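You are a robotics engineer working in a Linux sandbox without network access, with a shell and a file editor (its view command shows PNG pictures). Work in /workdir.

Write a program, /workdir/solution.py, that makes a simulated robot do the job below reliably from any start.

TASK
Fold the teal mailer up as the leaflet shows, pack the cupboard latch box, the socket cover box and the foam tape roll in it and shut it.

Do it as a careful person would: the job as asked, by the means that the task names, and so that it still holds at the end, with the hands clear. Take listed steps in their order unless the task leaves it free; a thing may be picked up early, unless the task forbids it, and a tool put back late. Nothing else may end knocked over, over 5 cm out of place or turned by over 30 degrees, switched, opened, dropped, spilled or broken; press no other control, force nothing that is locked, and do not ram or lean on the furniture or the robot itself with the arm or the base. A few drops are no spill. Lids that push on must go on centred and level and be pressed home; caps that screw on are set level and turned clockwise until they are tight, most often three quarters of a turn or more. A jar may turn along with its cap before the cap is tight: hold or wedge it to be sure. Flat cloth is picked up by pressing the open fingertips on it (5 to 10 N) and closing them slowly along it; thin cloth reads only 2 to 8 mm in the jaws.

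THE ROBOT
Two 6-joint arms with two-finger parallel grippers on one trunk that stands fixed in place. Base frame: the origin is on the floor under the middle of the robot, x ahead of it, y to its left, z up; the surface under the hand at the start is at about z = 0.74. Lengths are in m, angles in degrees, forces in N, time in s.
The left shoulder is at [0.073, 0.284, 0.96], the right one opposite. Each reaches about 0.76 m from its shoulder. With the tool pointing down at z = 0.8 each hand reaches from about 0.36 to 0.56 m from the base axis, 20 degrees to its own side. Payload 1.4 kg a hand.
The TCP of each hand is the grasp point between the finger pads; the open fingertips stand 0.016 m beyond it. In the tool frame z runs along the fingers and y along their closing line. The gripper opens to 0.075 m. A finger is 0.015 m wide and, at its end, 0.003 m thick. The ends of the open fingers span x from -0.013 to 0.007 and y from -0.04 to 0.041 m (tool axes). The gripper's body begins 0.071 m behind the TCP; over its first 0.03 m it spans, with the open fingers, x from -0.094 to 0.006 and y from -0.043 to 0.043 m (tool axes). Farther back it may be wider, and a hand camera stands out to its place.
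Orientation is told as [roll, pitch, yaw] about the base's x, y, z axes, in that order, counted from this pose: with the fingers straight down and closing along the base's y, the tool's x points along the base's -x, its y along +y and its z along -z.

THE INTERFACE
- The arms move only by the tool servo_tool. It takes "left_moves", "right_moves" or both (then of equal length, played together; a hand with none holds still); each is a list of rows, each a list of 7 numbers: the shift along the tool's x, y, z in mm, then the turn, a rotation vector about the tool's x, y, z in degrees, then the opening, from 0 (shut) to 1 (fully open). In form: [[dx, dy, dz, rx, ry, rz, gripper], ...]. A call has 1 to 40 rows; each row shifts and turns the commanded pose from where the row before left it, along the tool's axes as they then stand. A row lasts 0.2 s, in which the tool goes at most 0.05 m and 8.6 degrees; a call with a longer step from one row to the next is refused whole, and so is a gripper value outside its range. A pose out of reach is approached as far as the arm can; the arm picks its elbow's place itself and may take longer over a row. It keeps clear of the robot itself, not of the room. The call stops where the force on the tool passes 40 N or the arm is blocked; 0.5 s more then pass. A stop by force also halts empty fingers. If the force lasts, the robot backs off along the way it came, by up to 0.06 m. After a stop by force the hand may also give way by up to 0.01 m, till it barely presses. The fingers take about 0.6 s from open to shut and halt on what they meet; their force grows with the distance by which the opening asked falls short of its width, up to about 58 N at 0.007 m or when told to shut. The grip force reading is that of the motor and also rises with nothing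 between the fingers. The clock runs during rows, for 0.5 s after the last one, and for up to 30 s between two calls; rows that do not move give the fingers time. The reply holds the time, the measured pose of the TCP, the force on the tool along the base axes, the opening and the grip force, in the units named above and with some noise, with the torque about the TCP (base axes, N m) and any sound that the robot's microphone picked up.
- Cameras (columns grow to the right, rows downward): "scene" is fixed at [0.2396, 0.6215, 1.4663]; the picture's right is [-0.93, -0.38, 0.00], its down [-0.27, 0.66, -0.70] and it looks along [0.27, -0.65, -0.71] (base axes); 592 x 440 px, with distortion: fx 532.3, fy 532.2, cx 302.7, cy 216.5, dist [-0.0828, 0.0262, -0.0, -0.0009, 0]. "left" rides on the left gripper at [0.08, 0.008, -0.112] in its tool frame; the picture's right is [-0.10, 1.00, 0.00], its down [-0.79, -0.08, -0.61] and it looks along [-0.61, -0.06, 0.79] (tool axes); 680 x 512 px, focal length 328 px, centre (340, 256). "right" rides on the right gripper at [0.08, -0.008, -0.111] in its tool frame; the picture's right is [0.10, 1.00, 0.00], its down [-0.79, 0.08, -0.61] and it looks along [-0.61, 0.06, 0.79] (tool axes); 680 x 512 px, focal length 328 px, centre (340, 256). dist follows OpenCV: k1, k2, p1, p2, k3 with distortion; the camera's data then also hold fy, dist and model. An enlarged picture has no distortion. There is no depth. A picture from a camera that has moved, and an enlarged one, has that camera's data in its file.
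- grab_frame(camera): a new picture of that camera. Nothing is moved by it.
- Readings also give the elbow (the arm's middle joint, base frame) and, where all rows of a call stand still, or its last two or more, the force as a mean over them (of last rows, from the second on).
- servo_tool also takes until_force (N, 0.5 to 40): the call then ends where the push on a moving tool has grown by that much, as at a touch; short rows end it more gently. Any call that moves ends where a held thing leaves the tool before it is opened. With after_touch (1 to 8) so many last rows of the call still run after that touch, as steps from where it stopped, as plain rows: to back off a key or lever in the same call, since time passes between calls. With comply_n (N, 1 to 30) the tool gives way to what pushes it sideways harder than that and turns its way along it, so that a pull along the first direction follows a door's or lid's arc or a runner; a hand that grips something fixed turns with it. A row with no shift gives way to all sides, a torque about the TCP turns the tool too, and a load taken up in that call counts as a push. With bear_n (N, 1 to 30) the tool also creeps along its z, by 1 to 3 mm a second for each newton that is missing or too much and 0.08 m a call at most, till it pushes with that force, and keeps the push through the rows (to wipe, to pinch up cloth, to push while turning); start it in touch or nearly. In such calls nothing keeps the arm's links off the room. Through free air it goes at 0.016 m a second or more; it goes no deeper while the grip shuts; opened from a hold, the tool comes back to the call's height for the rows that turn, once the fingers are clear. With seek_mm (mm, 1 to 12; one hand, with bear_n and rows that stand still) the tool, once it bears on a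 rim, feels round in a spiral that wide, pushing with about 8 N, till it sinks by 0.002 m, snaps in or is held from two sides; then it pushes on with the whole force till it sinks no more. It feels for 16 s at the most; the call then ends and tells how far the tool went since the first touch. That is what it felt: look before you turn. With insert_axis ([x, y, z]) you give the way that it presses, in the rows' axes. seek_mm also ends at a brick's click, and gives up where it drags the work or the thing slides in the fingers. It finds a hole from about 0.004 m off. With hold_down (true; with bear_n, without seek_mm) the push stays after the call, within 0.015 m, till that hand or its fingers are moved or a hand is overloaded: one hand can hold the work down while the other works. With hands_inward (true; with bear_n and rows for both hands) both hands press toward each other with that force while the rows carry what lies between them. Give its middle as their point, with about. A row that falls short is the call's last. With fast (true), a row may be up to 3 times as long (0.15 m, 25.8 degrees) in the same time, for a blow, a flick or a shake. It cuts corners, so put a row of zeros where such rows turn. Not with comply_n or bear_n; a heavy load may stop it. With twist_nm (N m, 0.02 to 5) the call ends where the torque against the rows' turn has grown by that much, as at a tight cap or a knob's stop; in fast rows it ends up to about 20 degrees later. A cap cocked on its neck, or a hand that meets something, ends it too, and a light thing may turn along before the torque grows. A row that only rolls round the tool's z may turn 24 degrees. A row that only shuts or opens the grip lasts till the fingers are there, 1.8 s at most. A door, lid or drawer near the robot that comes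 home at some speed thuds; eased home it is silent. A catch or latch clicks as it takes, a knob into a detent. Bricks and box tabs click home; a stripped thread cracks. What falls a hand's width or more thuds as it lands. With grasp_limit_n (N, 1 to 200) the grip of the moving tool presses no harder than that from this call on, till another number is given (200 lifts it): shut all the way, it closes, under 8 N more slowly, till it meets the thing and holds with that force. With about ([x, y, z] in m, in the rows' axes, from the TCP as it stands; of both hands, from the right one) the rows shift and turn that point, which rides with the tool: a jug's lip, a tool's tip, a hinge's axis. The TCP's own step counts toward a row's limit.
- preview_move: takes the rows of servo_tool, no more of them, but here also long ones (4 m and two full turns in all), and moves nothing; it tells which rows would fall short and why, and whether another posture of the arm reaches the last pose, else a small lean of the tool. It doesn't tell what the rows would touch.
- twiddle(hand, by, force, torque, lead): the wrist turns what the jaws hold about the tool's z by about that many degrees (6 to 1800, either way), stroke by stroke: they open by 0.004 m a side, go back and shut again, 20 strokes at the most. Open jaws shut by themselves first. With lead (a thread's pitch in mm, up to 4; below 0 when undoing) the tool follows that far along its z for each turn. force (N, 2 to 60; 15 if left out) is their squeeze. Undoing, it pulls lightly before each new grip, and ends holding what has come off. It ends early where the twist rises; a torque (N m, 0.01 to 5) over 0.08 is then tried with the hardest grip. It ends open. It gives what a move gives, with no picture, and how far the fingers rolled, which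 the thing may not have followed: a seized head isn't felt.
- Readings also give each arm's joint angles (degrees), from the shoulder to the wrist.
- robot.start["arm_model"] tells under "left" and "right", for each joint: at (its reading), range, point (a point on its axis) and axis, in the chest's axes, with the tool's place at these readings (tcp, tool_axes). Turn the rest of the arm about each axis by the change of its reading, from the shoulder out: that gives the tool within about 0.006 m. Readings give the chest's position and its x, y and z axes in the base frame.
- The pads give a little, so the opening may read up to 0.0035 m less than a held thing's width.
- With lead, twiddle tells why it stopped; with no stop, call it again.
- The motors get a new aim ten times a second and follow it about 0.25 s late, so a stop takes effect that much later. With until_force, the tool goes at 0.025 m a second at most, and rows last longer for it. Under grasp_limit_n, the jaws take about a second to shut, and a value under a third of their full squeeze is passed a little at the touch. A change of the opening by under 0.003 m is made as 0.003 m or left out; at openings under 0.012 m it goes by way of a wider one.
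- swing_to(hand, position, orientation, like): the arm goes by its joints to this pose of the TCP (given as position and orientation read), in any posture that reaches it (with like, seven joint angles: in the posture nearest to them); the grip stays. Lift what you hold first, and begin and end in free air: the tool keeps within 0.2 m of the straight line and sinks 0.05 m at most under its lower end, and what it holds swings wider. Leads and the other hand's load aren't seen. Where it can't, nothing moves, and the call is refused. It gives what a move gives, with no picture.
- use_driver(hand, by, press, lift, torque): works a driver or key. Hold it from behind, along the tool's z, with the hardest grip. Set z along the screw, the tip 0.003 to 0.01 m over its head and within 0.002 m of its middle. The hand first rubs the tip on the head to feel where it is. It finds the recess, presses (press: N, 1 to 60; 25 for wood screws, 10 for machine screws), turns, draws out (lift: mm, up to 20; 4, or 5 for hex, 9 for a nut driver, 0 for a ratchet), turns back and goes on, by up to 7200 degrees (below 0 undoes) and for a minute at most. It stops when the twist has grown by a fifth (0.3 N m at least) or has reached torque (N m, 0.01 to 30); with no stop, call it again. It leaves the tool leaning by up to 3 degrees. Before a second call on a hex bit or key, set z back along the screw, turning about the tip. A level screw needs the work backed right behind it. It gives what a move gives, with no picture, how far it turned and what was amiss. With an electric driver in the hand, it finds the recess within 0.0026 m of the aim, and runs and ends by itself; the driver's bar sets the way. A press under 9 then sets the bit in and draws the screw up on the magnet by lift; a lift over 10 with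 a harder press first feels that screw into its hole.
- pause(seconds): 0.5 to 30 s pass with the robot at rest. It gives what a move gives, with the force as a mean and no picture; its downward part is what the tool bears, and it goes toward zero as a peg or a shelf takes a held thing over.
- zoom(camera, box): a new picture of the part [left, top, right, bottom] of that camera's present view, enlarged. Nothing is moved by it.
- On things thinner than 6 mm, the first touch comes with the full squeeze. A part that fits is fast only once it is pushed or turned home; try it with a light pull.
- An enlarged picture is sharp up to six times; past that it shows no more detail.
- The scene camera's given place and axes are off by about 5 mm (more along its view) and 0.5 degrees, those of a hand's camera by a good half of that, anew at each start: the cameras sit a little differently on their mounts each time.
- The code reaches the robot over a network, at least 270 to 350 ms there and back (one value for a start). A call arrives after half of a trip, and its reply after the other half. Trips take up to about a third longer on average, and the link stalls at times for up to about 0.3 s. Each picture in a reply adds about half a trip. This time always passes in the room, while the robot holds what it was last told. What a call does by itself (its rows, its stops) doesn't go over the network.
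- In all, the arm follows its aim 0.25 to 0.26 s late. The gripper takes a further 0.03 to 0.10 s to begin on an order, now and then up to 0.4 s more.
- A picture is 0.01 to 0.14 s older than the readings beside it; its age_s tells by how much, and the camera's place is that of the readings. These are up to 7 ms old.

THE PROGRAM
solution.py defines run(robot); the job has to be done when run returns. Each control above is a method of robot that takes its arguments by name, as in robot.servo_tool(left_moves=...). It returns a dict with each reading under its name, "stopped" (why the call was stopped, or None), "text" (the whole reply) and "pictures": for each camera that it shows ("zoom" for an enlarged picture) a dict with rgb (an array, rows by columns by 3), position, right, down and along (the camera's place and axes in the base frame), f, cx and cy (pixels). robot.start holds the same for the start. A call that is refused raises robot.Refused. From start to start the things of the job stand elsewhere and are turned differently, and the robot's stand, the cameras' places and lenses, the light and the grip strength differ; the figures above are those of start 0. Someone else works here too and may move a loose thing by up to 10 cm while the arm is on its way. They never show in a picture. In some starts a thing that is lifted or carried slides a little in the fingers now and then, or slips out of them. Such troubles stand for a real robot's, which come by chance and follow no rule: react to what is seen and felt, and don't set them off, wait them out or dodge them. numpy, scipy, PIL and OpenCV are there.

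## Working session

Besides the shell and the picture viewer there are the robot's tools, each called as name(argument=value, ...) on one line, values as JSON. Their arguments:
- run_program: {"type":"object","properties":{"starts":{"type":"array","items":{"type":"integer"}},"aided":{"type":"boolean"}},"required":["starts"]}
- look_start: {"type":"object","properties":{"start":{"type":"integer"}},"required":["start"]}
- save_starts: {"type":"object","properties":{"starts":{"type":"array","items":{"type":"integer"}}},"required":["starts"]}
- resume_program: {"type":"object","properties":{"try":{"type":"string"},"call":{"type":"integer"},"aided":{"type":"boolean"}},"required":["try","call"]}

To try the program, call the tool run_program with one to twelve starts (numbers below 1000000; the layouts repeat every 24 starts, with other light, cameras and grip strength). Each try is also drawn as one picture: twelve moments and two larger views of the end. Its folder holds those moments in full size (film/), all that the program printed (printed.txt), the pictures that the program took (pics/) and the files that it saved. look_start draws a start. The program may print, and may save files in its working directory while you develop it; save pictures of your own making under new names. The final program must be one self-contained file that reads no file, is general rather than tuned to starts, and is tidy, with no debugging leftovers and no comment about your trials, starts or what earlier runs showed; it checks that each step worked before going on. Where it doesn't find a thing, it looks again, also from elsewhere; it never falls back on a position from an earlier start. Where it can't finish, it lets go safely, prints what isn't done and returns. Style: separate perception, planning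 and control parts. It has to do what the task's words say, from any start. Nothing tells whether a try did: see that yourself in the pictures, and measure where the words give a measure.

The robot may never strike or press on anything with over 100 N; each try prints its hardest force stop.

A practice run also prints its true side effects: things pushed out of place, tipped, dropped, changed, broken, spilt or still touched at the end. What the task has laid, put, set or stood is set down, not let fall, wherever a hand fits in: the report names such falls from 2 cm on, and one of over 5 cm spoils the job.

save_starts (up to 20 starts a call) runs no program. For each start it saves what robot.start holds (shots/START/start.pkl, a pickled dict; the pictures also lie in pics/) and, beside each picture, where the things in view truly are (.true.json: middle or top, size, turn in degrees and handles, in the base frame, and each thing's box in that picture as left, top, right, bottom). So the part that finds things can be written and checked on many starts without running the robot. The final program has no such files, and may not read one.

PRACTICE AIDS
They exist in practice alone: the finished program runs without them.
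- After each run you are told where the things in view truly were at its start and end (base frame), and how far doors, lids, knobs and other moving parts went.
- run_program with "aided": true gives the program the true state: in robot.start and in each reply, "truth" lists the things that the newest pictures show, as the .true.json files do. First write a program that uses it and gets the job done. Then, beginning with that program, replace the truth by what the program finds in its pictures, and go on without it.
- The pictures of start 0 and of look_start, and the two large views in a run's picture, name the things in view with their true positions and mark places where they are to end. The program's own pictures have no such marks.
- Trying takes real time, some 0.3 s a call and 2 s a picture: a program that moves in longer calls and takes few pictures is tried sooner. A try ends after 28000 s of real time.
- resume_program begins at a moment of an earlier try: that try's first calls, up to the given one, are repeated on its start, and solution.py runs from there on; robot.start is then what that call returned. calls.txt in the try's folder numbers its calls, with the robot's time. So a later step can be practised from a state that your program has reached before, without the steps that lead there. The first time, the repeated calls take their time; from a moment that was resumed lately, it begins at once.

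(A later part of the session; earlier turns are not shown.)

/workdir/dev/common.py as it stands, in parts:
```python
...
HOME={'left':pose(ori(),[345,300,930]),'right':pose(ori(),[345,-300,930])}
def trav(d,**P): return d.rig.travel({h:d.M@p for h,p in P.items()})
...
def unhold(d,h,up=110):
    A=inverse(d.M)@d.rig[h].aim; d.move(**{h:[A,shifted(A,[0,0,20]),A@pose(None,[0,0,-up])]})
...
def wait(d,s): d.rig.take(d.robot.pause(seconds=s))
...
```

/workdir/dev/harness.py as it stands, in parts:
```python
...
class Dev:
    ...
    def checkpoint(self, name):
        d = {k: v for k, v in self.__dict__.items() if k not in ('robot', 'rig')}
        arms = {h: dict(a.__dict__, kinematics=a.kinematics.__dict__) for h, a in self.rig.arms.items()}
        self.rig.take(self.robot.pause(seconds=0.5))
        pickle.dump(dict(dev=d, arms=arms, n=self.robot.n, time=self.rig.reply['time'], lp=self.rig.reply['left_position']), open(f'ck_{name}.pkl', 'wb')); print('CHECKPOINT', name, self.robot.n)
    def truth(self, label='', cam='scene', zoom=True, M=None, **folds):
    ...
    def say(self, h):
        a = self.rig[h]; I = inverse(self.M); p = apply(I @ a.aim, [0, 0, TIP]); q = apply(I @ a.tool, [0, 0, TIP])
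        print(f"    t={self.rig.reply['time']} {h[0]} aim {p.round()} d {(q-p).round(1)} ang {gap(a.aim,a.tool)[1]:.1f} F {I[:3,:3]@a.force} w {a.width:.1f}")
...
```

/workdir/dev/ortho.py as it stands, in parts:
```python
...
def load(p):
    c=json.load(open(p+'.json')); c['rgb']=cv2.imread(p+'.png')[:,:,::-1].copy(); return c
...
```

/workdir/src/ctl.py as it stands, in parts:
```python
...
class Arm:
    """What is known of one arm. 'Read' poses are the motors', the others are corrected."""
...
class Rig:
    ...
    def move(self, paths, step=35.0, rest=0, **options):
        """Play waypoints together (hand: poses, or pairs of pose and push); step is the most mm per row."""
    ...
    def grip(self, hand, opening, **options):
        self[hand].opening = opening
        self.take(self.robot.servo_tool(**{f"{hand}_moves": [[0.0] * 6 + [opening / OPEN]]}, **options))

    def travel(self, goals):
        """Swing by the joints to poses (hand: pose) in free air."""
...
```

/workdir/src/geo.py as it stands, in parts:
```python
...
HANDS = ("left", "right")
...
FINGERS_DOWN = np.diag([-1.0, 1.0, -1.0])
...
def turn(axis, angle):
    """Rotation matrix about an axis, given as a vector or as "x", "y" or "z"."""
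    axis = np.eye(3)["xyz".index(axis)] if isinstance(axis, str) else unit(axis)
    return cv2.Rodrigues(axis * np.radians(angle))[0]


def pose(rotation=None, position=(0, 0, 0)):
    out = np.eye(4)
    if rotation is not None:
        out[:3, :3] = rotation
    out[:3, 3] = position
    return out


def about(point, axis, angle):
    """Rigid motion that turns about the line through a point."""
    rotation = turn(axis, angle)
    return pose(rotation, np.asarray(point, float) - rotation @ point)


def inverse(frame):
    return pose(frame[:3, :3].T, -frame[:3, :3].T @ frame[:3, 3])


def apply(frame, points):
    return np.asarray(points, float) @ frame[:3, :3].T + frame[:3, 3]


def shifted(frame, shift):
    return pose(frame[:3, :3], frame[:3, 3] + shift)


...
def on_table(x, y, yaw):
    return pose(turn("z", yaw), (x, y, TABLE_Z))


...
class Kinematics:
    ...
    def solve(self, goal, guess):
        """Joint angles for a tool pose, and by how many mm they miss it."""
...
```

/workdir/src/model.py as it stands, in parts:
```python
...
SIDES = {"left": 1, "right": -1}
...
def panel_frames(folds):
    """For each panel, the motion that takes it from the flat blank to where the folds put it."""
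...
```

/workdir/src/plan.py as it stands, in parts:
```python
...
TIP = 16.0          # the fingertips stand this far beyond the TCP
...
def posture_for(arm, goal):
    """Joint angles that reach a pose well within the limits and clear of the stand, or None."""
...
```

```bash
cd /workdir; cat dev/harness.py dev/build.py dev/mock.py dev/m.py
```

```text
# ---- dev harness
import pickle, base64, json
np.set_printoptions(linewidth=200, suppress=True, precision=1)
MOCK = globals().get('MOCK', False); DEV = []; LOG = []
class Proxy:
    def __init__(self, robot, n=0, start=None): self._r = robot; self.n = n; self.start = start or robot.start; self.Refused = robot.Refused
    def __getattr__(self, k):
        f = getattr(self._r, k)
        def g(**a):
            r = f(**a); self.n += 1
            extra = [l for l in r.get('text', '').split('\n') if l and not l.startswith(('left', 'right', 'chest', 'time'))] if k == 'servo_tool' else []
            extra = [l for l in extra if not l.startswith('stops so far')]
            if extra: print('     ~', r.get('time'), ' | '.join(extra)[:300])
            return r
        return g
NAMES = {'front wall':'front','back wall':'back','lid':'lid','tuck flap':'flap'}
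def short(n):
    n = n.replace('teal mailer ', '')
    return NAMES.get(n, n.replace(' wall top', ' top').replace(' wall', '').replace(' lid wing', ' wing'))
def abbr(n): return n if ' ' not in n else ''.join(w[0] for w in n.split()).upper()
class Dev:
    def __init__(self, robot):
        DEV.append(self)
        if CKPT:
            cks = pickle.loads(base64.b64decode(CKPT)); ck = min(cks, key=lambda c: abs(c['time'] - robot.start['time']) + np.abs(np.array(c['lp']) - robot.start['left_position']).sum())
            self.__dict__.update(ck['dev']); self.robot = Proxy(robot, ck['n'])
            self.rig = Rig.__new__(Rig); self.rig.robot = self.robot; self.rig.arms = {}
            for h in HANDS:
                a = Arm.__new__(Arm); a.push = np.zeros(3); a.__dict__.update(ck['arms'][h]); k = Kinematics.__new__(Kinematics); k.__dict__.update(a.kinematics); a.kinematics = k; self.rig.arms[h] = a
            self.rig.take(robot.start)
        else:
            self.robot = Proxy(robot); self.rig = Rig(self.robot); self.folds = {}; self.things = {}
            self.st = min(CAL, key=lambda s: np.abs(np.array(CAL[s]['key']) - robot.start['left_position']).sum())
            for h in HANDS: self.rig[h].offsets = np.array(CAL[self.st]['off'][h]); self.rig[h].resync()
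            self.M = None; self.show(robot.start)
    def checkpoint(self, name):
        d = {k: v for k, v in self.__dict__.items() if k not in ('robot', 'rig')}
        arms = {h: dict(a.__dict__, kinematics=a.kinematics.__dict__) for h, a in self.rig.arms.items()}
        self.rig.take(self.robot.pause(seconds=0.5))
        pickle.dump(dict(dev=d, arms=arms, n=self.robot.n, time=self.rig.reply['time'], lp=self.rig.reply['left_position']), open(f'ck_{name}.pkl', 'wb')); print('CHECKPOINT', name, self.robot.n)
    def truth(self, label='', cam='scene', zoom=True, M=None, **folds):
        self.folds.update({k.replace('_', ' '): v for k, v in folds.items()})
        if MOCK:
            if M is not None: self.M = M
            return SNAP(self, label)
        if cam == 'scene' and zoom:
            c = self.scene; q = np.array([c['right'], c['down'], c['along']]) @ (apply(self.M, [20, 0, 50]) / 1000 - c['position'])
            u, v = q[:2] / q[2] * c['f'] + [c['cx'], c['cy']]; w = 0.27 / q[2] * c['f']
            r = self.robot.zoom(camera='scene', box=[int(max(0, u - w)), int(max(0, v - w * .75)), int(min(591, u + w)), int(min(439, v + w * .75))])
        else: r = self.robot.grab_frame(camera=cam)
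        return self.show(r, label)
    def show(self, r, label=''):
        if 'scene' in r.get('pictures', {}): self.scene = {k: v for k, v in r['pictures']['scene'].items() if k != 'rgb'}
        T = {t['name']: t for t in r.get('truth', [])}; self.things.update(T)
        now = {short(n): t['now'] for n, t in T.items() if 'now' in t}; self.folds.update(now)
        m = T.get('teal mailer')
        if m:
            yaw = m['yaw'] + 90; ax = [np.degrees(np.arctan2(t['axis'][1], t['axis'][0])) + d for n, d in (('left outer wall', 0), ('right outer wall', 180), ('front wall', -90), ('back wall', 90)) for t in [T.get('teal mailer ' + n)] if t]
            yaw += np.sum([wrap(a - yaw) for a in ax if abs(wrap(a - yaw)) < 2]) / (1 + len(ax))
            self.M = on_table(m['centre'][0] * 1000, m['centre'][1] * 1000, wrap(yaw))
        print(f'  [{label}]', *((self.M[:2, 3].round(), round(heading(self.M), 1), f"tilt {m['tilt']}" if m['tilt'] else '') if m else ()), ' '.join(f'{abbr(n)}={a:.0f}' for n, a in sorted(now.items()) if abs(a) > 0.7))
        return T
    def move(self, left=None, right=None, g=None, say=False, **k):
        P = {h: [(self.M @ p[0], self.M[:3, :3] @ p[1], *p[2:]) if isinstance(p, tuple) else self.M @ p for p in (path if isinstance(path, list) else [path])] for h, path in (('left', left), ('right', right)) if path is not None}
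        for h in P:
            if g is not None: self.rig[h].opening = g
        ok = self.rig.move(P, **k)
        for h in P:
            a = self.rig[h]; d, ang = gap(a.aim, a.tool)
            if (say or d > 32 or ang > 8) and not MOCK: self.say(h)
        return ok
    def say(self, h):
        a = self.rig[h]; I = inverse(self.M); p = apply(I @ a.aim, [0, 0, TIP]); q = apply(I @ a.tool, [0, 0, TIP])
        print(f"    t={self.rig.reply['time']} {h[0]} aim {p.round()} d {(q-p).round(1)} ang {gap(a.aim,a.tool)[1]:.1f} F {I[:3,:3]@a.force} w {a.width:.1f}")
def ori(yaw=0, rx=0, ry=0): return turn('y', ry) @ turn('x', rx) @ turn('z', yaw) @ FINGERS_DOWN
def tip(p, R, y=0.0, x=0.0): return pose(R, np.array(p, float) - R @ [x, y, TIP])

def need(ok, what):
    if not ok and not MOCK: raise SystemExit('FAILED: ' + what)
"""python3 dev/build.py exp.py [RUNPREFIX ckname]"""
import sys,glob,pickle,base64,py_compile
ck=''
if len(sys.argv)>2:
    cks=[]
    for f in sorted(glob.glob(f'runs/{sys.argv[2]}*/ck_{sys.argv[3]}.pkl')):
        c=pickle.load(open(f,'rb')); cks.append(c); print(f.split('/')[1],'call',c['n'])
    ck=base64.b64encode(pickle.dumps(cks)).decode()
cal=[l for l in open('dev/cal.py') if l.startswith('CAL')][0]
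src=''.join(open(f).read() for f in ['src/geo.py','src/model.py','src/plan.py','src/ctl.py'])+cal+f'CKPT={ck!r}\n'+open('dev/harness.py').read()+open('dev/common.py').read()+open('dev/'+sys.argv[1]).read()
open('solution.py','w').write(src); py_compile.compile('solution.py',doraise=True)
"""offline check: python3 dev/mock.py [RUNPREFIX ckname] ; runs solution.py with a kinematic robot"""
import sys,pickle,json,os,glob,numpy as np,cv2
G={'MOCK':True}; exec(open('solution.py').read(),G); globals().update({k:v for k,v in G.items() if not k.startswith('__')})
def hand_points(w):
    P=[]
    for s in(1,-1):
        for z in (16,11,4,-5,-15,-27,-39,-51,-63):
            d=16-z
            for x in np.linspace(6,-7-d*1.05,max(2,int(d/10)+2)):
                P+=[[x,s*w/2,z],[x,s*(w/2+3+d*.38),z]]
    P+=[[x,y,z] for x in np.linspace(-94,6,8) for y in np.linspace(-45,45,7) for z in(-71,-101)]
    P+=[[-44+33*np.cos(a),33*np.sin(a),z] for a in np.linspace(0,6.28,10) for z in(-120,-145,-170)]
    P+=[[x,y,z] for x in(65,100) for y in(-24,24) for z in(-100,-140)]+[[x,0,-115] for x in(10,30,50)]
    return np.array(P,float)
def skel(k,q):
    T,p,a=k.chain(q); return np.vstack([np.linspace(p[2],p[3],10),np.linspace(p[3],p[5],5)])
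def panel_dist(P,folds):
    out={}
    for n,F in panel_frames(folds).items():
        Q=apply(inverse(F),P); poly=np.array(PANELS[n][3],np.float32)
        near=np.where(np.abs(Q[:,2]-1.5)<25)[0]
        if len(near):
            e=np.array([max(0,-cv2.pointPolygonTest(poly,(float(x),float(y)),True)) for x,y in Q[near,:2]]); out[n]=np.hypot(e,np.maximum(0,np.abs(Q[near,2]-1.5)-1.5)).min()
    return out
class Mock:
    class Refused(Exception): pass
    def __init__(s,st,ck):
        s.start=pickle.load(open(f'shots/{st}/start.pkl','rb')); t=json.load(open(f'shots/{st}/pics/000_scene.true.json')); s.start['truth']=t if isinstance(t,list) else t['things']
        s.K={h:Kinematics(s.start,h) for h in HANDS}; A={h:Arm(s.start,h) for h in HANDS}; s.T={h:A[h].read for h in HANDS}; s.q={h:A[h].angles for h in HANDS}; s.w={h:75 for h in HANDS}; s.t=0; s.shots=[]
        if ck:
            for h in HANDS: a=ck['arms'][h]; s.T[h]=a['command']; s.q[h]=a['posture']; s.w[h]=a['opening']
            s.t=ck['time']; s.start=s.reply()
    def reply(s):
        r={'stopped':None,'text':'','time':round(s.t,1),'chest position':[0,0,.96],'pictures':{}}
        for h in HANDS:
            r[h+'_position']=s.T[h][:3,3]/1000; r[h+'_orientation']=Rotation.from_matrix(s.T[h][:3,:3]@FINGERS_DOWN).as_euler('xyz',degrees=True); r[h+'_joint angles']=np.insert(s.q[h],2,0); r[h+'_width']=s.w[h]/1000; r[h+'_wrist_force']=[0,0,0]
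        return r
    def pause(s,**k): return s.reply()
    zoom=grab_frame=pause
    def servo_tool(s,left_moves=None,right_moves=None,**k):
        R={h:m for h,m in(('left',left_moves),('right',right_moves)) if m}; n=len(next(iter(R.values()))); d=G['DEV'][0]; st={}
        def low(k,v): st[k]=min(st.get(k,1e9),v)
        for i in range(n):
            for h,m in R.items():
                if np.linalg.norm(m[i][:3])>50 or np.linalg.norm(m[i][3:6])>8.6: print('   !!! ROW TOO LONG',h,i)
                s.T[h]=s.T[h]@twist(m[i]); s.q[h],_=s.K[h].solve(s.T[h],s.q[h]); s.w[h]=m[i][6]*75
            Q={h:d.rig[h].offsets+(d.rig[h].posture if np.any(d.rig[h].push) and (h not in R or i==n-1) else s.q[h]) for h in HANDS}; P={h:apply(s.K[h].forward(Q[h]),hand_points(s.w[h])) for h in HANDS}
            low('arms',np.linalg.norm(skel(s.K['left'],Q['left'])[:,None]-skel(s.K['right'],Q['right']),axis=2).min()); low('hands',np.linalg.norm(P['left'][:,None]-P['right'],axis=2).min())
            for h in R:
                m=np.minimum(s.q[h]-s.K[h].limits[:,0],s.K[h].limits[:,1]-s.q[h]); low(f'{h[0]}J{m.argmin()+1}',m.min()); low(h[0]+'elbow',s.q[h][2]); low(h[0]+'xmin',P[h][P[h][:,2]>820][:,0].min() if (P[h][:,2]>820).any() else 999)
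                low(h[0]+'bodyz',99*np.any(d.rig[h].push)+P[h][np.abs(hand_points(s.w[h])[:,2]-16)>30][:,2].min()-740)
        lim={'arms':170,'hands':25,'elbow':25,'xmin':185,'bodyz':8}
        bad={k:round(v) for k,v in st.items() if v<lim.get(k,lim.get(k[1:],6))}
        s.t+=n*.2+.8
        if bad: print(f'   ?? t={s.t:.0f}',bad)
        return s.reply()
    def snap(s,d,label):
        P={h:apply(inverse(d.M)@d.rig[h].aim,hand_points(s.w[h])) for h in HANDS}
        print('  snap',label,{h[0]:{abbr(n):round(v) for n,v in panel_dist(P[h],d.folds).items() if v<12} for h in HANDS}); s.shots.append((label,dict(d.folds),P))
ck=None; st=10
if len(sys.argv)>2:
    f=sorted(glob.glob(f'runs/{sys.argv[1]}*/ck_{sys.argv[2]}.pkl'))[0]; ck=pickle.load(open(f,'rb')); st=ck['dev']['st']
elif len(sys.argv)>1: st=int(sys.argv[1])
m=Mock(st,ck); G['SNAP']=m.snap; os.chdir('/tmp'); G['run'](m); os.chdir('/workdir')
tiles=[]
for label,folds,P in m.shots[-8:]:
    im=np.full((230,900,3),255,np.uint8)
    for k,(u,v) in enumerate((([1,0,0],[0,0,-1]),([0,-1,0],[0,0,-1]),([0,-1,0],[-1,0,0]))):
        f=lambda Q:np.int32(np.c_[Q@u,Q@v]*.7+[150+300*k,210 if k<2 else 125])
        for n,F in panel_frames(folds).items(): cv2.polylines(im,[f(apply(F,np.c_[PANELS[n][3],np.full(len(PANELS[n][3]),1.5)]))],True,(120,120,0),1)
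        for h,c in(('left',(0,0,220)),('right',(220,0,0))):
            for p in f(P[h]): cv2.circle(im,tuple(map(int,p)),1,c,-1)
    cv2.putText(im,label,(3,14),0,.5,(0,0,0)); tiles.append(im)
if tiles:
    tiles+=[tiles[0]*0]*(len(tiles)%2); cv2.imwrite('dev/a.png',np.vstack([np.hstack(tiles[i:i+2]) for i in range(0,len(tiles),2)]))
"""montage: python3 dev/m.py RUN cols scale name..."""
import sys,glob,os
from PIL import Image,ImageDraw
run=sys.argv[1]
run=sorted(glob.glob('runs/*'),key=lambda s:int(os.path.basename(s).split('_')[0]))[-1] if run=='-' else glob.glob(f'runs/{run}*')[0]
cols=int(sys.argv[2]); sc=float(sys.argv[3])
fs=[]
for n in sys.argv[4:]:
    if ':' in n:
        a,b=n.split(':'); al=sorted(glob.glob(f'{run}/pics/*.png'),key=lambda s:int(os.path.basename(s).split('_')[0])); fs+=al[int(a) if a else None:int(b) if b else None]
    elif n.isdigit(): fs+=sorted(glob.glob(f'{run}/pics/{int(n):03d}_*.png'))
    else: fs+=sorted(glob.glob(f'{run}/{n}'))
ims=[Image.open(f).convert('RGB') for f in fs]
w=int(max(i.width for i in ims)*sc); h=int(max(i.height for i in ims)*sc)
out=Image.new('RGB',(w*cols,h*((len(ims)+cols-1)//cols)))
for k,(f,i) in enumerate(zip(fs,ims)):
    i=i.resize((int(i.width*sc),int(i.height*sc)),Image.LANCZOS).point(lambda v:int(255*(v/255)**0.75)); ImageDraw.Draw(i).text((3,3),os.path.basename(f)[:-4],fill='yellow'); out.paste(i,(w*(k%cols),h*(k//cols)))
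out.save('dev/a.png'); print(run,len(fs))
```

resume_program(try="047_start10", call=194, aided=true)

```text
start 10: the program ran to its end; ended at 569 s after 44 calls; force stops 0; side effects: kit mailer is still touched; kit mailer right roll is still touched; kit mailer right inner is still touched; picture: runs/048_start10/film.png
truly, at the start (base frame, m): teal mailer middle [0.379, -0.05, 0.741], turned -86.0 degrees; cupboard latch box middle [0.507, 0.376, 0.749], turned -176.0 degrees; teal mailer inside top [0.382, -0.049, 0.743], turned -86.0 degrees; socket cover box middle [0.301, -0.363, 0.748], turned 26.0 degrees; foam tape roll middle [0.462, -0.394, 0.748], turned 134.0 degrees; teal mailer left front ear middle [0.281, 0.057, 0.741], turned to -0.0 degrees (shut 90.0, open 0.0); teal mailer right inner wall middle [0.394, -0.258, 0.741], turned to 0.0 degrees (shut 90.0, open 0.0); teal mailer right wall top middle [0.391, -0.219, 0.741], turned to 0.0 degrees (shut 90.0, open 0.0); teal mailer front wall middle [0.289, -0.056, 0.741], turned to -0.0 degrees (shut 90.0, open 0.0); teal mailer right outer wall middle [0.388, -0.179, 0.741], turned to -0.0 degrees (shut 90.0, open 0.0); teal mailer left outer wall middle [0.369, 0.08, 0.741], turned to -0.0 degrees (shut 90.0, open 0.0); teal mailer right front ear middle [0.298, -0.17, 0.741], turned to -0.0 degrees (shut 90.0, open 0.0); teal mailer left wall top middle [0.366, 0.12, 0.741], turned to 0.0 degrees (shut 90.0, open 0.0); teal mailer left inner wall middle [0.363, 0.159, 0.741], turned to 0.0 degrees (shut 90.0, open 0.0); teal mailer right back ear middle [0.476, -0.157, 0.741], turned to 0.0 degrees (shut 90.0, open 0.0); teal mailer left back ear middle [0.459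, 0.071, 0.741], turned to 0.0 degrees (shut 90.0, open 0.0)
truly, at the end (base frame, m): teal mailer middle [0.402, -0.003, 0.741], turned -89.0 degrees; cupboard latch box middle [0.507, 0.376, 0.749], turned -176.0 degrees; socket cover box middle [0.301, -0.363, 0.748], turned 26.0 degrees; teal mailer right inner wall middle [0.403, -0.089, 0.779], turned to 96.4 degrees (shut 90.0, open 0.0); teal mailer right outer wall middle [0.403, -0.097, 0.778], turned to 89.7 degrees (shut 90.0, open 0.0); teal mailer right front ear middle [0.372, -0.094, 0.777], turned to 89.5 degrees (shut 90.0, open 0.0); teal mailer front wall middle [0.347, -0.004, 0.778], turned to 88.5 degrees (shut 90.0, open 0.0); teal mailer back wall middle [0.457, -0.002, 0.778], turned to 88.6 degrees (shut 90.0, open 0.0); teal mailer right wall top middle [0.403, -0.093, 0.815], turned to 83.0 degrees (shut 90.0, open 0.0); teal mailer left inner wall middle [0.401, 0.083, 0.78], turned to 99.7 degrees (shut 90.0, open 0.0); teal mailer lid middle [0.454, -0.002, 0.867], turned to 5.5 degrees (shut 90.0, open 0.0); teal mailer left front ear middle [0.37, 0.087, 0.777], turned to 89.5 degrees (shut 90.0, open 0.0); teal mailer left outer wall middle [0.401, 0.09, 0.778], turned to 89.7 degrees (shut 90.0, open 0.0); teal mailer left wall top middle [0.401, 0.087, 0.815], turned to 79.6 degrees (shut 90.0, open 0.0); teal mailer right lid wing middle [0.455, -0.111, 0.866], turned to 1.0 degrees (shut 90.0, open 0.0); teal mailer left lid wing middle [0.453, 0.107, 0.866], turned to 0.0 degrees (shut 90.0, open 0.0)
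truly, parts that move: teal mailer left front ear turns from 90 (shut) to 0 (open) degrees: -0 at the start, -0.9 to 157.2 on the way, 89.5 at the end; teal mailer right inner wall turns from 90 (shut) to 0 (open) degrees: 0 at the start, 0 to 111 on the way, 96.4 at the end; teal mailer right wall top turns from 90 (shut) to 0 (open) degrees: 0 at the start, 0 to 83 on the way, 83 at the end; teal mailer front wall turns from 90 (shut) to 0 (open) degrees: -0 at the start, -0 to 88.7 on the way, 88.5 at the end; teal mailer right outer wall turns from 90 (shut) to 0 (open) degrees: -0 at the start, -0 to 90.3 on the way, 89.7 at the end; teal mailer left outer wall turns from 90 (shut) to 0 (open) degrees: -0 at the start, -0 to 89.7 on the way, 89.7 at the end; teal mailer right front ear turns from 90 (shut) to 0 (open) degrees: -0 at the start, -0 to 89.9 on the way, 89.5 at the end; teal mailer left wall top turns from 90 (shut) to 0 (open) degrees: 0 at the start, -0.1 to 95.6 on the way, 79.6 at the end
    t=486.8 l aim [-28.  59.  20.] d [-8.6 -2.7  0.5] ang 2.6 F [1.1 2.6 2.8] w 0.0
  [held] [402.  -2.] 0.7  back=88 front=89 LBE=-3 LFE=157 lid=5 RFE=90 RI=97 RO=90 RT=83 RW=1
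  [left front ear] [402.  -2.] 0.7  back=88 front=89 LBE=-3 LFE=93 lid=5 RBE=90 RFE=90 RI=97 RO=90 RT=83
    t=506.4 l aim [28. 59. 20.] d [ 5.5 -0.9  5.7] ang 1.5 F [-1.4  1.5 -0.3] w 0.0
  [held] [402.  -3.] 0.7  back=89 front=89 LBE=158 LFE=93 lid=5 RFE=90 RI=97 RO=90 RT=83 RW=1
  [left back ear] [402.  -3.] 0.7  back=89 front=89 LBE=94 LFE=93 lid=5 RBE=90 RFE=90 RI=97 RO=90 RT=83
CHECKPOINT lears 214
[ -0.3 214.4  57.5]
  [lifted] [402.  -3.] 0.7  back=89 front=89 LBE=94 LFE=93 LI=32 LT=22 RBE=90 RFE=90 RI=96 RO=90 RT=83
  [released] [402.  -3.] 0.7  back=89 front=89 LBE=94 LFE=93 LI=12 LT=6 lid=5 RBE=90 RFE=90 RI=96 RO=90 RT=83 RW=1
    t=541.7 l aim [ -0. 129. 100.] d [ 1.  -2.3 -0.3] ang 1.3 F [-3.5  1.2  0.1] w 75.0
  [up] [402.  -3.] 0.7  back=89 front=89 LFE=93 LI=23 LO=72 LT=16 RBE=90 RFE=90 RI=96 RO=90 RT=83
    t=548.5 l aim [-0. 87. 24.] d [-3.1 -3.5  5.3] ang 3.1 F [-5.   7.7  6.5] w 21.5
  [tuck] [402.  -3.] 0.7  back=89 front=89 LBE=89 LFE=89 LI=68 LO=89 LT=95 lid=5 RFE=90 RI=96 RO=90 RT=83 RW=1
    t=550.0 l aim [-0. 87. 24.] d [-3.  -3.3  5.4] ang 3.1 F [-5.4  6.3  6.5] w 21.3
    t=554.5 l aim [-3. 83. 30.] d [-7.6  4.7 -8. ] ang 1.9 F [-0.1 -0.6 23.7] w 21.5
  [14 26] [402.  -3.] 0.7  back=89 front=89 LBE=89 LFE=89 LI=72 LO=89 LT=92 lid=5 RFE=90 RI=96 RO=90 RT=83 RW=1
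    t=557.0 l aim [-3. 83. 30.] d [-7.1  4.3 -8. ] ang 2.0 F [ 0.7 -0.1 21.7] w 21.7
  [10 26] [402.  -3.] 0.7  back=89 front=89 LBE=89 LFE=89 LI=73 LO=89 LT=92 lid=5 RFE=90 RI=96 RO=90 RT=83 RW=1
  [open] [402.  -3.] 0.7  back=89 front=88 LBE=90 LFE=90 LI=100 LO=90 LT=80 lid=6 RFE=90 RI=96 RO=90 RT=83 RW=1
  [out] [402.  -3.] 0.7  back=89 front=88 LBE=90 LFE=90 LI=100 LO=90 LT=80 lid=6 RFE=90 RI=96 RO=90 RT=83 RW=1
CHECKPOINT tray 238
```

```bash
cd /workdir; cat runs/048_start10/printed.txt | head -40; tail -20 runs/048_start10/calls.txt; python3 dev/m.py 048 3 0.7 -6:
```

```text
    t=486.8 l aim [-28.  59.  20.] d [-8.6 -2.7  0.5] ang 2.6 F [1.1 2.6 2.8] w 0.0
  [held] [402.  -2.] 0.7  back=88 front=89 LBE=-3 LFE=157 lid=5 RFE=90 RI=97 RO=90 RT=83 RW=1
  [left front ear] [402.  -2.] 0.7  back=88 front=89 LBE=-3 LFE=93 lid=5 RBE=90 RFE=90 RI=97 RO=90 RT=83
    t=506.4 l aim [28. 59. 20.] d [ 5.5 -0.9  5.7] ang 1.5 F [-1.4  1.5 -0.3] w 0.0
  [held] [402.  -3.] 0.7  back=89 front=89 LBE=158 LFE=93 lid=5 RFE=90 RI=97 RO=90 RT=83 RW=1
  [left back ear] [402.  -3.] 0.7  back=89 front=89 LBE=94 LFE=93 lid=5 RBE=90 RFE=90 RI=97 RO=90 RT=83
CHECKPOINT lears 214
[ -0.3 214.4  57.5]
  [lifted] [402.  -3.] 0.7  back=89 front=89 LBE=94 LFE=93 LI=32 LT=22 RBE=90 RFE=90 RI=96 RO=90 RT=83
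  [released] [402.  -3.] 0.7  back=89 front=89 LBE=94 LFE=93 LI=12 LT=6 lid=5 RBE=90 RFE=90 RI=96 RO=90 RT=83 RW=1
    t=541.7 l aim [ -0. 129. 100.] d [ 1.  -2.3 -0.3] ang 1.3 F [-3.5  1.2  0.1] w 75.0
  [up] [402.  -3.] 0.7  back=89 front=89 LFE=93 LI=23 LO=72 LT=16 RBE=90 RFE=90 RI=96 RO=90 RT=83
    t=548.5 l aim [-0. 87. 24.] d [-3.1 -3.5  5.3] ang 3.1 F [-5.   7.7  6.5] w 21.5
  [tuck] [402.  -3.] 0.7  back=89 front=89 LBE=89 LFE=89 LI=68 LO=89 LT=95 lid=5 RFE=90 RI=96 RO=90 RT=83 RW=1
    t=550.0 l aim [-0. 87. 24.] d [-3.  -3.3  5.4] ang 3.1 F [-5.4  6.3  6.5] w 21.3
    t=554.5 l aim [-3. 83. 30.] d [-7.6  4.7 -8. ] ang 1.9 F [-0.1 -0.6 23.7] w 21.5
  [14 26] [402.  -3.] 0.7  back=89 front=89 LBE=89 LFE=89 LI=72 LO=89 LT=92 lid=5 RFE=90 RI=96 RO=90 RT=83 RW=1
    t=557.0 l aim [-3. 83. 30.] d [-7.1  4.3 -8. ] ang 2.0 F [ 0.7 -0.1 21.7] w 21.7
  [10 26] [402.  -3.] 0.7  back=89 front=89 LBE=89 LFE=89 LI=73 LO=89 LT=92 lid=5 RFE=90 RI=96 RO=90 RT=83 RW=1
  [open] [402.  -3.] 0.7  back=89 front=88 LBE=90 LFE=90 LI=100 LO=90 LT=80 lid=6 RFE=90 RI=96 RO=90 RT=83 RW=1
  [out] [402.  -3.] 0.7  back=89 front=88 LBE=90 LFE=90 LI=100 LO=90 LT=80 lid=6 RFE=90 RI=96 RO=90 RT=83 RW=1
CHECKPOINT tray 238
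219 532.3 s grab_frame
220 534.5 s servo_tool
221 537.0 s servo_tool
222 537.4 s grab_frame
223 541.7 s servo_tool
224 542.0 s grab_frame
225 548.5 s servo_tool
226 548.8 s grab_frame
227 550.0 s servo_tool
228 554.5 s servo_tool
229 554.9 s grab_frame
230 557.0 s servo_tool
231 557.3 s grab_frame
232 561.0 s servo_tool
233 562.3 s servo_tool
234 562.7 s grab_frame
235 564.9 s servo_tool
236 565.3 s grab_frame
237 568.0 s servo_tool
238 569.3 s pause
runs/048_start10 6
```

View /workdir/dev/a.png

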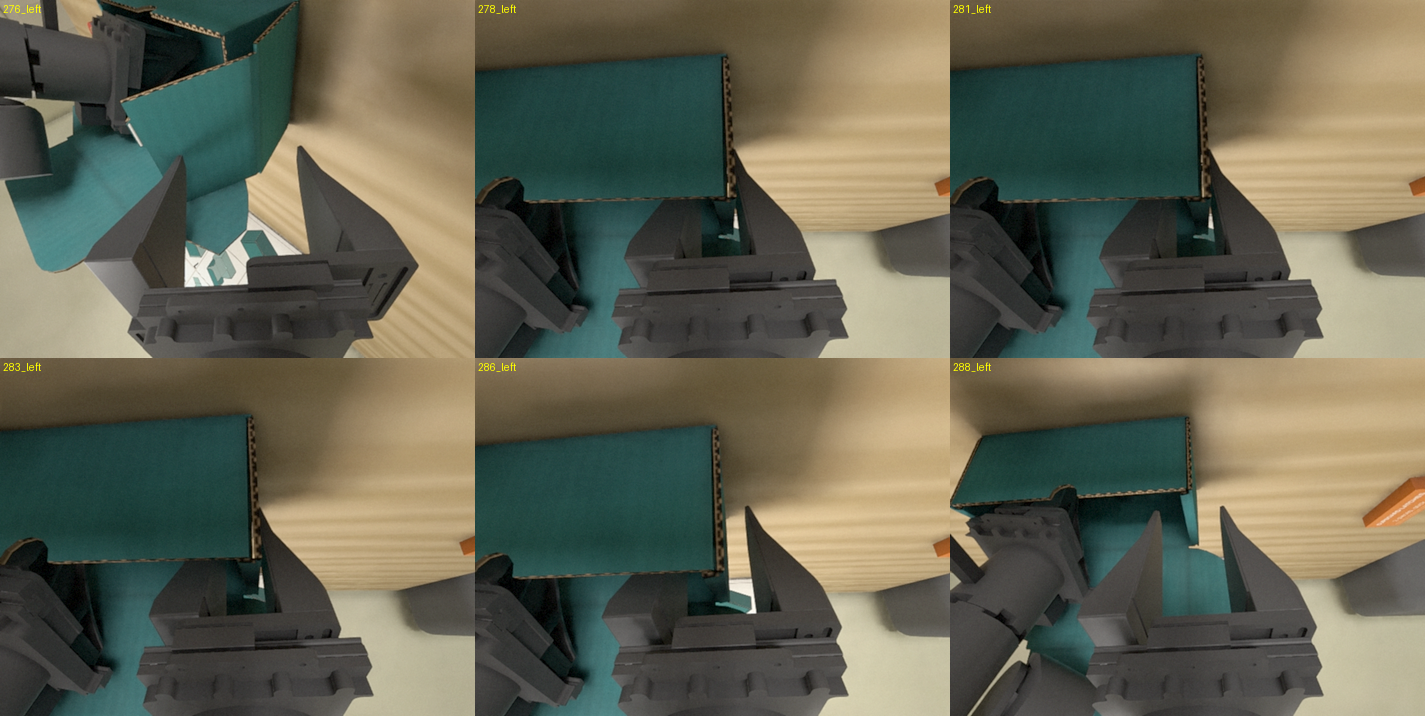

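```bash
cd /workdir; cat > dev/reach.py <<'E'
import pickle,numpy as np
exec(''.join(open(f'src/{f}.py').read() for f in ('geo','model','plan','ctl')))
np.set_printoptions(linewidth=200,suppress=True,precision=0)
def ori(yaw=0, rx=0, ry=0): return turn('y', ry) @ turn('x', rx) @ turn('z', yaw) @ FINGERS_DOWN
def tip(p, R, y=0.0, x=0.0): return pose(R, np.array(p, float) - R @ [x, y, TIP])
S=pickle.load(open('shots/10/start.pkl','rb')); A={h:Arm(S,h) for h in HANDS}
def path(h,Ps,M=on_table(400,0,0)):
    k=A[h].kinematics; q=posture_for(A[h],M@Ps[0]); out=[]
    if q is None: q=np.array([0,30,90,55,90,0.])
    for P in Ps:
        q,m=k.solve(M@P,q); q,m=k.solve(M@P,q); sl=np.minimum(q-k.limits[:,0],k.limits[:,1]-q); out.append((q,m,sl.min(),sl.argmin()+1))
    return out
def show(l,o): print(l,'miss %.0f slack %.0f J%d'%(max(x[1] for x in o),*min(x[2:] for x in o)),*[x[0] for x in (o[0],o[len(o)//2],o[-1])])
if __name__=='__main__':
    print(A['left'].kinematics.limits.T)
    for yaw in (90,-90):
      for T in (45,60,70,80):
        for z in (0,15):
            R=turn('z',z)@ori(yaw,-T); show(f'wing yaw{yaw} T{T} z{z}',path('left',[tip(p,R) for p in ([110,130,120],[70,125,120],[46,86,120],[48,40,120])]))
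    for yaw in (90,-90):
      for T in (45,60,75,90):
        G=tip([54,58,178+35],ori(yaw,-T)); show(f'flap yaw{yaw} T{T}',path('left',[about([54,0,178],'y',-a)@G for a in np.linspace(0,120,13)]))
E
python3 dev/reach.py
```

```text
[[-148.  -88.    2.  -88.    2. -118.]
 [ 173.  118.  175.   88.  178.  118.]]
wing yaw90 T45 z0 miss 0 slack 8 J6 [ 1. 49. 79. 51. 45. 92.] [  8.  35. 103.  33.  46. 101.] [ 14.  36. 102.  27.  47. 110.]
wing yaw90 T45 z15 miss 47 slack 0 J6 [  2.  37. 101.  26.  47. 114.] [ 10.  26. 120.  11.  50. 118.] [ 17.  28. 119.   6.  53. 118.]
wing yaw90 T60 z0 miss 0 slack 6 J6 [-1. 54. 80. 48. 30. 88.] [  5.  41. 106.  24.  30. 100.] [ 12.  41. 108.  12.  32. 112.]
wing yaw90 T60 z15 miss 71 slack 0 J6 [ -1.  41. 107.   8.  33. 117.] [  7.  32. 128. -12.  36. 118.] [ 14.  34. 127. -21.  41. 118.]
wing yaw90 T70 z0 miss 4 slack 0 J6 [-2. 59. 78. 48. 20. 84.] [  4.  45. 108.  16.  20. 102.] [ 11.  45. 111.  -3.  23. 118.]
wing yaw90 T70 z15 miss 104 slack 0 J6 [ -1.  46. 111.  -9.  24. 118.] [  6.  40. 131. -34.  28. 118.] [ 13.  42. 130. -44.  34. 118.]
wing yaw90 T80 z0 miss 68 slack 0 J6 [-2. 66. 74. 53. 10. 78.] [  4.  50. 111.  -2.  11. 112.] [ 11.  52. 115. -33.  15. 118.]
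wing yaw90 T80 z15 miss 155 slack 0 J6 [ -2.  54. 114. -40.  17. 118.] [  5.  52. 131. -66.  22. 118.] [ 12.  55. 128. -72.  29. 118.]
wing yaw-90 T45 z0 miss 0 slack 35 J4 [  9.  43.  75.  53.  46. -77.] [ 17.  30.  97.  37.  47. -67.] [ 23.  32.  94.  33.  49. -59.]
wing yaw-90 T45 z15 miss 0 slack 48 J5 [ 10.  34.  91.  32.  50. -56.] [ 18.  23. 109.  19.  54. -47.] [ 25.  26. 105.  17.  57. -41.]
wing yaw-90 T60 z0 miss 0 slack 28 J5 [  4.  44.  79.  49.  30. -81.] [ 11.  30. 104.  27.  32. -68.] [ 18.  31. 104.  17.  34. -57.]
wing yaw-90 T60 z15 miss 0 slack 34 J5 [  5.  33. 102.  14.  36. -53.] [ 13.  22. 121.  -2.  40. -43.] [ 20.  24. 119.  -8.  45. -35.]
wing yaw-90 T70 z0 miss 0 slack 18 J5 [  2.  47.  81.  47.  20. -85.] [  9.  32. 108.  17.  22. -66.] [ 15.  33. 110.   2.  25. -52.]
wing yaw-90 T70 z15 miss 0 slack 24 J5 [  3.  34. 109.  -3.  26. -47.] [ 10.  24. 128. -22.  32. -36.] [ 17.  27. 126. -29.  38. -28.]
wing yaw-90 T80 z0 miss 0 slack 8 J5 [ -0.  52.  79.  50.  10. -91.] [  6.  35. 114.  -0.  12. -58.] [ 13.  36. 117. -25.  16. -37.]
wing yaw-90 T80 z15 miss 0 slack 16 J5 [  1.  38. 116. -30.  18. -32.] [  8.  31. 134. -51.  25. -22.] [ 15.  33. 132. -56.  32. -17.]
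flap yaw90 T45 miss 386 slack 0 J3 [ 12.  28.  91.  49.  46. 106.] [ 16.  12. 146. -43.  60.  99.] [ 16.  59. 175. -88.  60.  81.]
flap yaw90 T60 miss 198 slack 0 J4 [  9.  30. 100.  35.  31. 108.] [ 11.  22. 139. -48.  40.  99.] [ 11.  57. 144. -88.  40.  81.]
flap yaw90 T75 miss 87 slack 0 J4 [  8.  34. 108.  11.  17. 118.] [  9.  34. 130. -54.  23. 101.] [  9.  53. 128. -88.  23.  79.]
flap yaw90 T90 miss 219 slack 0 J6 [  8.  53. 115. -77.   8. 118.] [  8.  48. 118. -76.   8. 118.] [  8.  46. 119. -75.   8.  60.]
flap yaw-90 T45 miss 511 slack 0 J1 [ 20.  28.  78.  55.  48. -63.] [ 33.   1. 149. -38.  75. -74.] [-148.  118.  159.  -88.  178.  -42.]
flap yaw-90 T60 miss 581 slack 0 J3 [ 15.  25.  91.  41.  33. -62.] [ 23.   6. 150. -47.  51. -76.] [  22.   93.  175.  -88.   51. -105.]
flap yaw-90 T75 miss 275 slack 0 J4 [ 11.  24. 103.  17.  19. -53.] [ 15.  16. 146. -56.  29. -74.] [  15.   60.  160.  -88.   29. -106.]
flap yaw-90 T90 miss 43 slack 0 J4 [  9.  31. 121. -62.   9.  -0.] [ 10.  30. 139. -80.  10. -60.] [  10.   50.  136.  -88.   10. -118.]
```

```bash
cd /workdir; cat >> dev/common.py <<'E'
def lidframe(d,lid=None):
    f=dict(d.folds)
    if lid is not None: f['lid']=lid
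    return panel_frames(f)['lid']@inverse(panel_frames({'back':90})['lid'])
def hold_top(d,h,N=20,X=-15,T=55):
    s=SIDES[h]; R=turn('z',s*10)@ori(0,-s*T); P=lambda z,y=90:tip([X,s*y,z],R); d.rig[h].opening=0
    trav(d,**{h:P(120,150)}); d.move(**{h:[P(95),P(84)]},g=0,step=15,rest=1,say=True)
    d.move(**{h:[P(78),(P(78),[0,0,-N])]},step=4,say=True,rest=2); d.truth('top held',cam=h)
def unhold_top(d,h):
    s=SIDES[h]; A=inverse(d.M)@d.rig[h].aim; d.move(**{h:[A,shifted(A,[0,0,15]),shifted(A,[0,s*70,45])]})
def pinch_lid(d,h,T=52):
    s=SIDES[h]; G=lidframe(d)@tip([54,s*62,148],ori(s*90,-s*T)); d.rig[h].opening=60
    trav(d,**{h:G@pose(None,[0,0,-95])}); d.move(**{h:[G]},step=15); d.rig.grip(h,0,grasp_limit_n=40); d.say(h); d.truth('pinched',cam=h)
def unpinch(d,h):
    d.rig.grip(h,60,grasp_limit_n=200); A=inverse(d.M)@d.rig[h].aim; d.move(**{h:[A@pose(None,[0,0,-95])]},step=20)
def flap(d,h,top=105):
    s=SIDES[h]; L=lidframe(d); R=ori(0,0,-35); d.rig[h].opening=0
    def P(a,F=0,off=0):
        c,n=np.cos(np.radians(a)),np.sin(np.radians(a)); o=1.5+off+14*np.tan(np.radians(max(0,30-a)))
        return tip(apply(L,[54-52*n+o*c,s*25,179.1+52*c+o*n]),R,x=np.interp(a,(60,130),(6,3))),L[:3,:3]@[-F*c,0,-F*n]
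    S=P(0,0,20)[0]; trav(d,**{h:shifted(S,[0,0,40])}); d.move(**{h:[S]},step=15)
    d.move(**{h:[P(a,min(3.5,a*.2)) for a in np.linspace(0,top,9)]},step=10,say=True,rest=3); d.truth('flap held',cam=h,flap=top)
    d.move(**{h:[P(a) for a in (top-15,top-35,40)]+[shifted(P(40)[0],[0,s*90,20])]},step=15); d.truth('flap',flap=55)
def wing(d,h,top=160,r=46,T=52):
    s=SIDES[h]; L=lidframe(d); R=ori(s*90,-s*T); name=f'{h} wing'
    def P(a,F=0,off=0):
        c,n=np.cos(np.radians(a)),np.sin(np.radians(a)); o=1.5+off+18*np.tan(np.radians(max(0,20-a)))
        x=54-r*n+o*c+np.interp(a,(70,110),(3,0)); g=min(75,56-x) if a>90 else 75
        return L@tip([x,s*(82.2+r*c+o*n),130],R,y=s*g/2,x=4),L[:3,:3]@[-F*c,-s*F*n,0],g
    S=P(0,0,15)[0]; d.rig[h].opening=75; trav(d,**{h:shifted(S,[0,s*50,20])}); d.move(**{h:[S]},step=15)
    for aa in ((0,15,30),(45,60,75),(90,105,120,135,150,top)):
        d.move(**{h:[P(a,np.interp(a,(0,15,100,140),(0,2.5,2.5,0))) for a in aa]},step=8,say=True,rest=2); M=d.M; d.truth('wing',cam=h,**{name:aa[-1]}); d.M=M
    wait(d,7); d.say(h)
    d.move(**{h:[P(a) for a in (145,130,110,90,75)]+[(shifted(P(75)[0],[0,s*60,25]),np.zeros(3),75)]},step=12); d.truth('wing free',cam=h,**{name:95})
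def wedge(d,h,a,f=111,r=48,F=0,lift=0,extra=0):
    s=SIDES[h]; p=np.interp(a,(5,55),(5,22)); R=ori(-s*90,0,-p); L=lidframe(d,a)
    c,n=np.cos(np.radians(f)),np.sin(np.radians(f)); A=apply(L,[54-r*n+1.5*c,s*15,179.1+r*c+1.5*n])
    across=R[:,1]*s; normal=L[:3,0]; g=(apply(L,[55.5,0,179.1])-A)@normal/(across@normal)+extra
    return tip(A+[0,0,lift],R,y=-s*g/2),-F*normal,g
def close(d,h):
    a0=d.folds['lid']; S=wedge(d,h,a0,lift=60,extra=12); d.rig[h].opening=S[2]; trav(d,**{h:S[0]})
    d.move(**{h:[wedge(d,h,a0,lift=30,extra=12),wedge(d,h,a0,extra=8)]},step=7,say=True,rest=1); M=d.M; d.truth('wedge',cam=h,flap=111); d.M=M
    for aa in ((12,20,28),(36,44,50),(56,62)):
        d.move(**{h:[wedge(d,h,a,F=1.5) for a in aa]},step=7,say=True,rest=2); d.truth('closing',cam=h,lid=aa[-1]); d.M=M
def press_lid(d,h):
    s=SIDES[h]; A=inverse(d.M)@d.rig[h].aim; g=d.rig[h].opening; R=ori(-s*90,0,0)
    def P(a,u,F,R): L=lidframe(d,a); return tip(apply(L,[55.5,s*15,74.5+u]),R,y=s*g/2),-F*L[:3,0]
    u=apply(inverse(lidframe(d,62))@A,[0,s*g/2,TIP])[2]-74.5; print('u',u,'g',g)
    d.move(**{h:[P(62,u,1.5,ori(-s*90,0,-12)),P(68,u,2,ori(-s*90,0,0)),P(78,u,3,ori(-s*90,0,8)),P(90,u,4,ori(-s*90,0,12))]},step=6,say=True,rest=2); d.truth('pressed',cam=h,lid=90,flap=90)
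    d.move(**{h:[P(90,u,10,ori(-s*90,0,12))]},say=True,rest=2); wait(d,10); d.truth('pressed',cam=h)
    A=inverse(d.M)@d.rig[h].aim; d.move(**{h:[A,shifted(A,[0,0,15]),shifted(A,[0,0,70])]},step=6); d.truth('let go',cam=h)
E
cat > dev/e1.py <<'E'
def run(robot):
    d=Dev(robot); rig=d.rig
    unhold(d,'right'); rig.travel({'right':HOME['right']})
    hold_top(d,'left',X=0); unhold_top(d,'left'); rig.travel({'left':HOME['left']}); d.truth('tray'); d.checkpoint('tray2')
    pinch_lid(d,'right'); flap(d,'left'); wing(d,'left'); d.checkpoint('lwing')
    hold_top(d,'left'); unpinch(d,'right'); wing(d,'right'); d.checkpoint('rwing')
    close(d,'right'); d.checkpoint('tucked'); press_lid(d,'right'); unhold_top(d,'left'); rig.travel(HOME); wait(d,10); d.truth('end')
E
python3 dev/build.py e1.py 048 tray && python3 dev/mock.py 048 tray 2>&1 | grep '??\|snap\|rror'
```

```text
048_start10 call 238
   ?? t=574 {'rbodyz': -39}
  snap top held {'l': {'LO': 1, 'LT': 0, 'LI': 2, 'LW': 4}, 'r': {}}
  snap tray {'l': {}, 'r': {}}
  snap pinched {'l': {}, 'r': {'lid': 0, 'flap': 9, 'RW': 0}}
  snap flap held {'l': {'flap': 0}, 'r': {'lid': 0, 'flap': 6, 'RW': 0}}
  snap flap {'l': {}, 'r': {'lid': 0, 'flap': 8, 'RW': 0}}
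  snap wing {'l': {'LW': 0}, 'r': {'lid': 0, 'flap': 8, 'RW': 0}}
  snap wing {'l': {'LW': 0}, 'r': {'lid': 0, 'flap': 8, 'RW': 0}}
  snap wing {'l': {'lid': 1, 'LW': 0}, 'r': {'lid': 0, 'flap': 8, 'RW': 0}}
  snap wing free {'l': {}, 'r': {'lid': 0, 'flap': 8, 'RW': 0}}
  snap top held {'l': {'LFE': 7, 'LO': 1, 'LT': 0, 'LI': 2}, 'r': {'lid': 0, 'flap': 8, 'RW': 0}}
  snap wing {'l': {'LFE': 7, 'LO': 1, 'LT': 0, 'LI': 2}, 'r': {'RW': 0}}
  snap wing {'l': {'LFE': 7, 'LO': 1, 'LT': 0, 'LI': 2}, 'r': {'RW': 0}}
  snap wing {'l': {'LFE': 7, 'LO': 1, 'LT': 0, 'LI': 2}, 'r': {'lid': 1, 'RW': 0}}
  snap wing free {'l': {'LFE': 7, 'LO': 1, 'LT': 0, 'LI': 2}, 'r': {}}
    m=Mock(st,ck); G['SNAP']=m.snap; os.chdir('/tmp'); G['run'](m); os.chdir('/workdir')
RuntimeError: travel: out of reach [('right', array([434., -18., 978.]))]
```

```bash
cd /workdir; cat > /tmp/r2.py <<'E'
exec(open('dev/reach.py').read().split("if __name__")[0])
for yaw in (90,-90):
  for x in (350,390,430):
    for z in (120,160,190,220):
        ok=[p for p in range(-30,50,5) if posture_for(A['right'],tip([x,-15,740+z],ori(yaw,0,-p))) is not None]
        ok2=[[p for p in range(-30,50,5) if posture_for(A['right'],tip([x,-15,740+z],ori(yaw,T,-p))) is not None][:1] for T in (20,35)]
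        print(yaw,x,z,ok[:1],ok[-1:],ok2)
E
python3 /tmp/r2.py
```

```text
90 350 120 [-10] [45] [[-30], [-30]]
90 350 160 [-5] [45] [[-25], [-30]]
90 350 190 [0] [45] [[-20], [-30]]
90 350 220 [5] [45] [[-15], [-25]]
90 390 120 [-5] [45] [[-20], [-30]]
90 390 160 [0] [45] [[-15], [-30]]
90 390 190 [5] [45] [[-10], [-25]]
90 390 220 [10] [45] [[-5], [-20]]
90 430 120 [0] [45] [[-15], [-25]]
90 430 160 [5] [45] [[-10], [-20]]
90 430 190 [10] [45] [[-5], [-15]]
90 430 220 [15] [45] [[0], [-10]]
-90 350 120 [] [] [[], []]
-90 350 160 [] [] [[], [45]]
-90 350 190 [] [] [[], [45]]
-90 350 220 [] [] [[], [45]]
-90 390 120 [] [] [[-30], [-30]]
-90 390 160 [] [] [[], [-30]]
-90 390 190 [] [] [[], [-30]]
-90 390 220 [] [] [[], [-30]]
-90 430 120 [] [] [[-25], [-30]]
-90 430 160 [] [] [[-20], [-30]]
-90 430 190 [] [] [[45], [-25]]
-90 430 220 [] [] [[45], [-20]]
```

```bash
cd /workdir; python3 - <<'E'
s=open('dev/common.py').read()
s=s.replace("p=np.interp(a,(5,55),(5,22)); R=ori(-s*90,0,-p); L","p=np.interp(a,(5,55),(3,22)); R=ori(-s*90,-s*20,-p); L")
s=s.replace("return tip(A+[0,0,lift],R,y=-s*g/2),-F*normal,g","return tip(A+[0,0,lift],R,y=-s*g/2,x=5),-F*normal,g")
s=s.replace("R,y=s*g/2),-F*L[:3,0]","R,y=s*g/2,x=5),-F*L[:3,0]")
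for a in ('-12','0','8','12'): s=s.replace(f"ori(-s*90,0,{a}))",f"ori(-s*90,-s*20,{a}))")
open('dev/common.py','w').write(s)
E
python3 dev/build.py e1.py 048 tray && python3 dev/mock.py 048 tray 2>&1 | grep '??\|snap\|rror\|^u' | tail -12
```

```text
048_start10 call 238
  snap wing {'l': {'LFE': 7, 'LO': 1, 'LT': 0, 'LI': 2}, 'r': {'RW': 0}}
  snap wing {'l': {'LFE': 7, 'LO': 1, 'LT': 0, 'LI': 2}, 'r': {'lid': 1, 'RW': 0}}
  snap wing free {'l': {'LFE': 7, 'LO': 1, 'LT': 0, 'LI': 2}, 'r': {}}
  snap wedge {'l': {'LFE': 7, 'LO': 1, 'LT': 0, 'LI': 2}, 'r': {'lid': 8, 'flap': 0}}
  snap closing {'l': {'LFE': 7, 'LO': 1, 'LT': 0, 'LI': 2, 'LW': 11}, 'r': {'lid': 0, 'flap': 0}}
  snap closing {'l': {'LFE': 7, 'LO': 1, 'LT': 0, 'LI': 2, 'LW': 8}, 'r': {'lid': 0, 'flap': 0}}
  snap closing {'l': {'LFE': 7, 'LO': 1, 'LT': 0, 'LI': 2, 'LW': 6}, 'r': {'front': 8, 'lid': 0, 'flap': 0}}
u 52.73579321243753 g 59.946494109340385
  snap pressed {'l': {'lid': 6, 'LFE': 7, 'LO': 1, 'LT': 0, 'LI': 2, 'LW': 6}, 'r': {'lid': 0}}
  snap pressed {'l': {'lid': 6, 'LFE': 7, 'LO': 1, 'LT': 0, 'LI': 2, 'LW': 6}, 'r': {'lid': 0}}
  snap let go {'l': {'lid': 6, 'LFE': 7, 'LO': 1, 'LT': 0, 'LI': 2, 'LW': 6}, 'r': {}}
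  snap end {'l': {}, 'r': {}}
```

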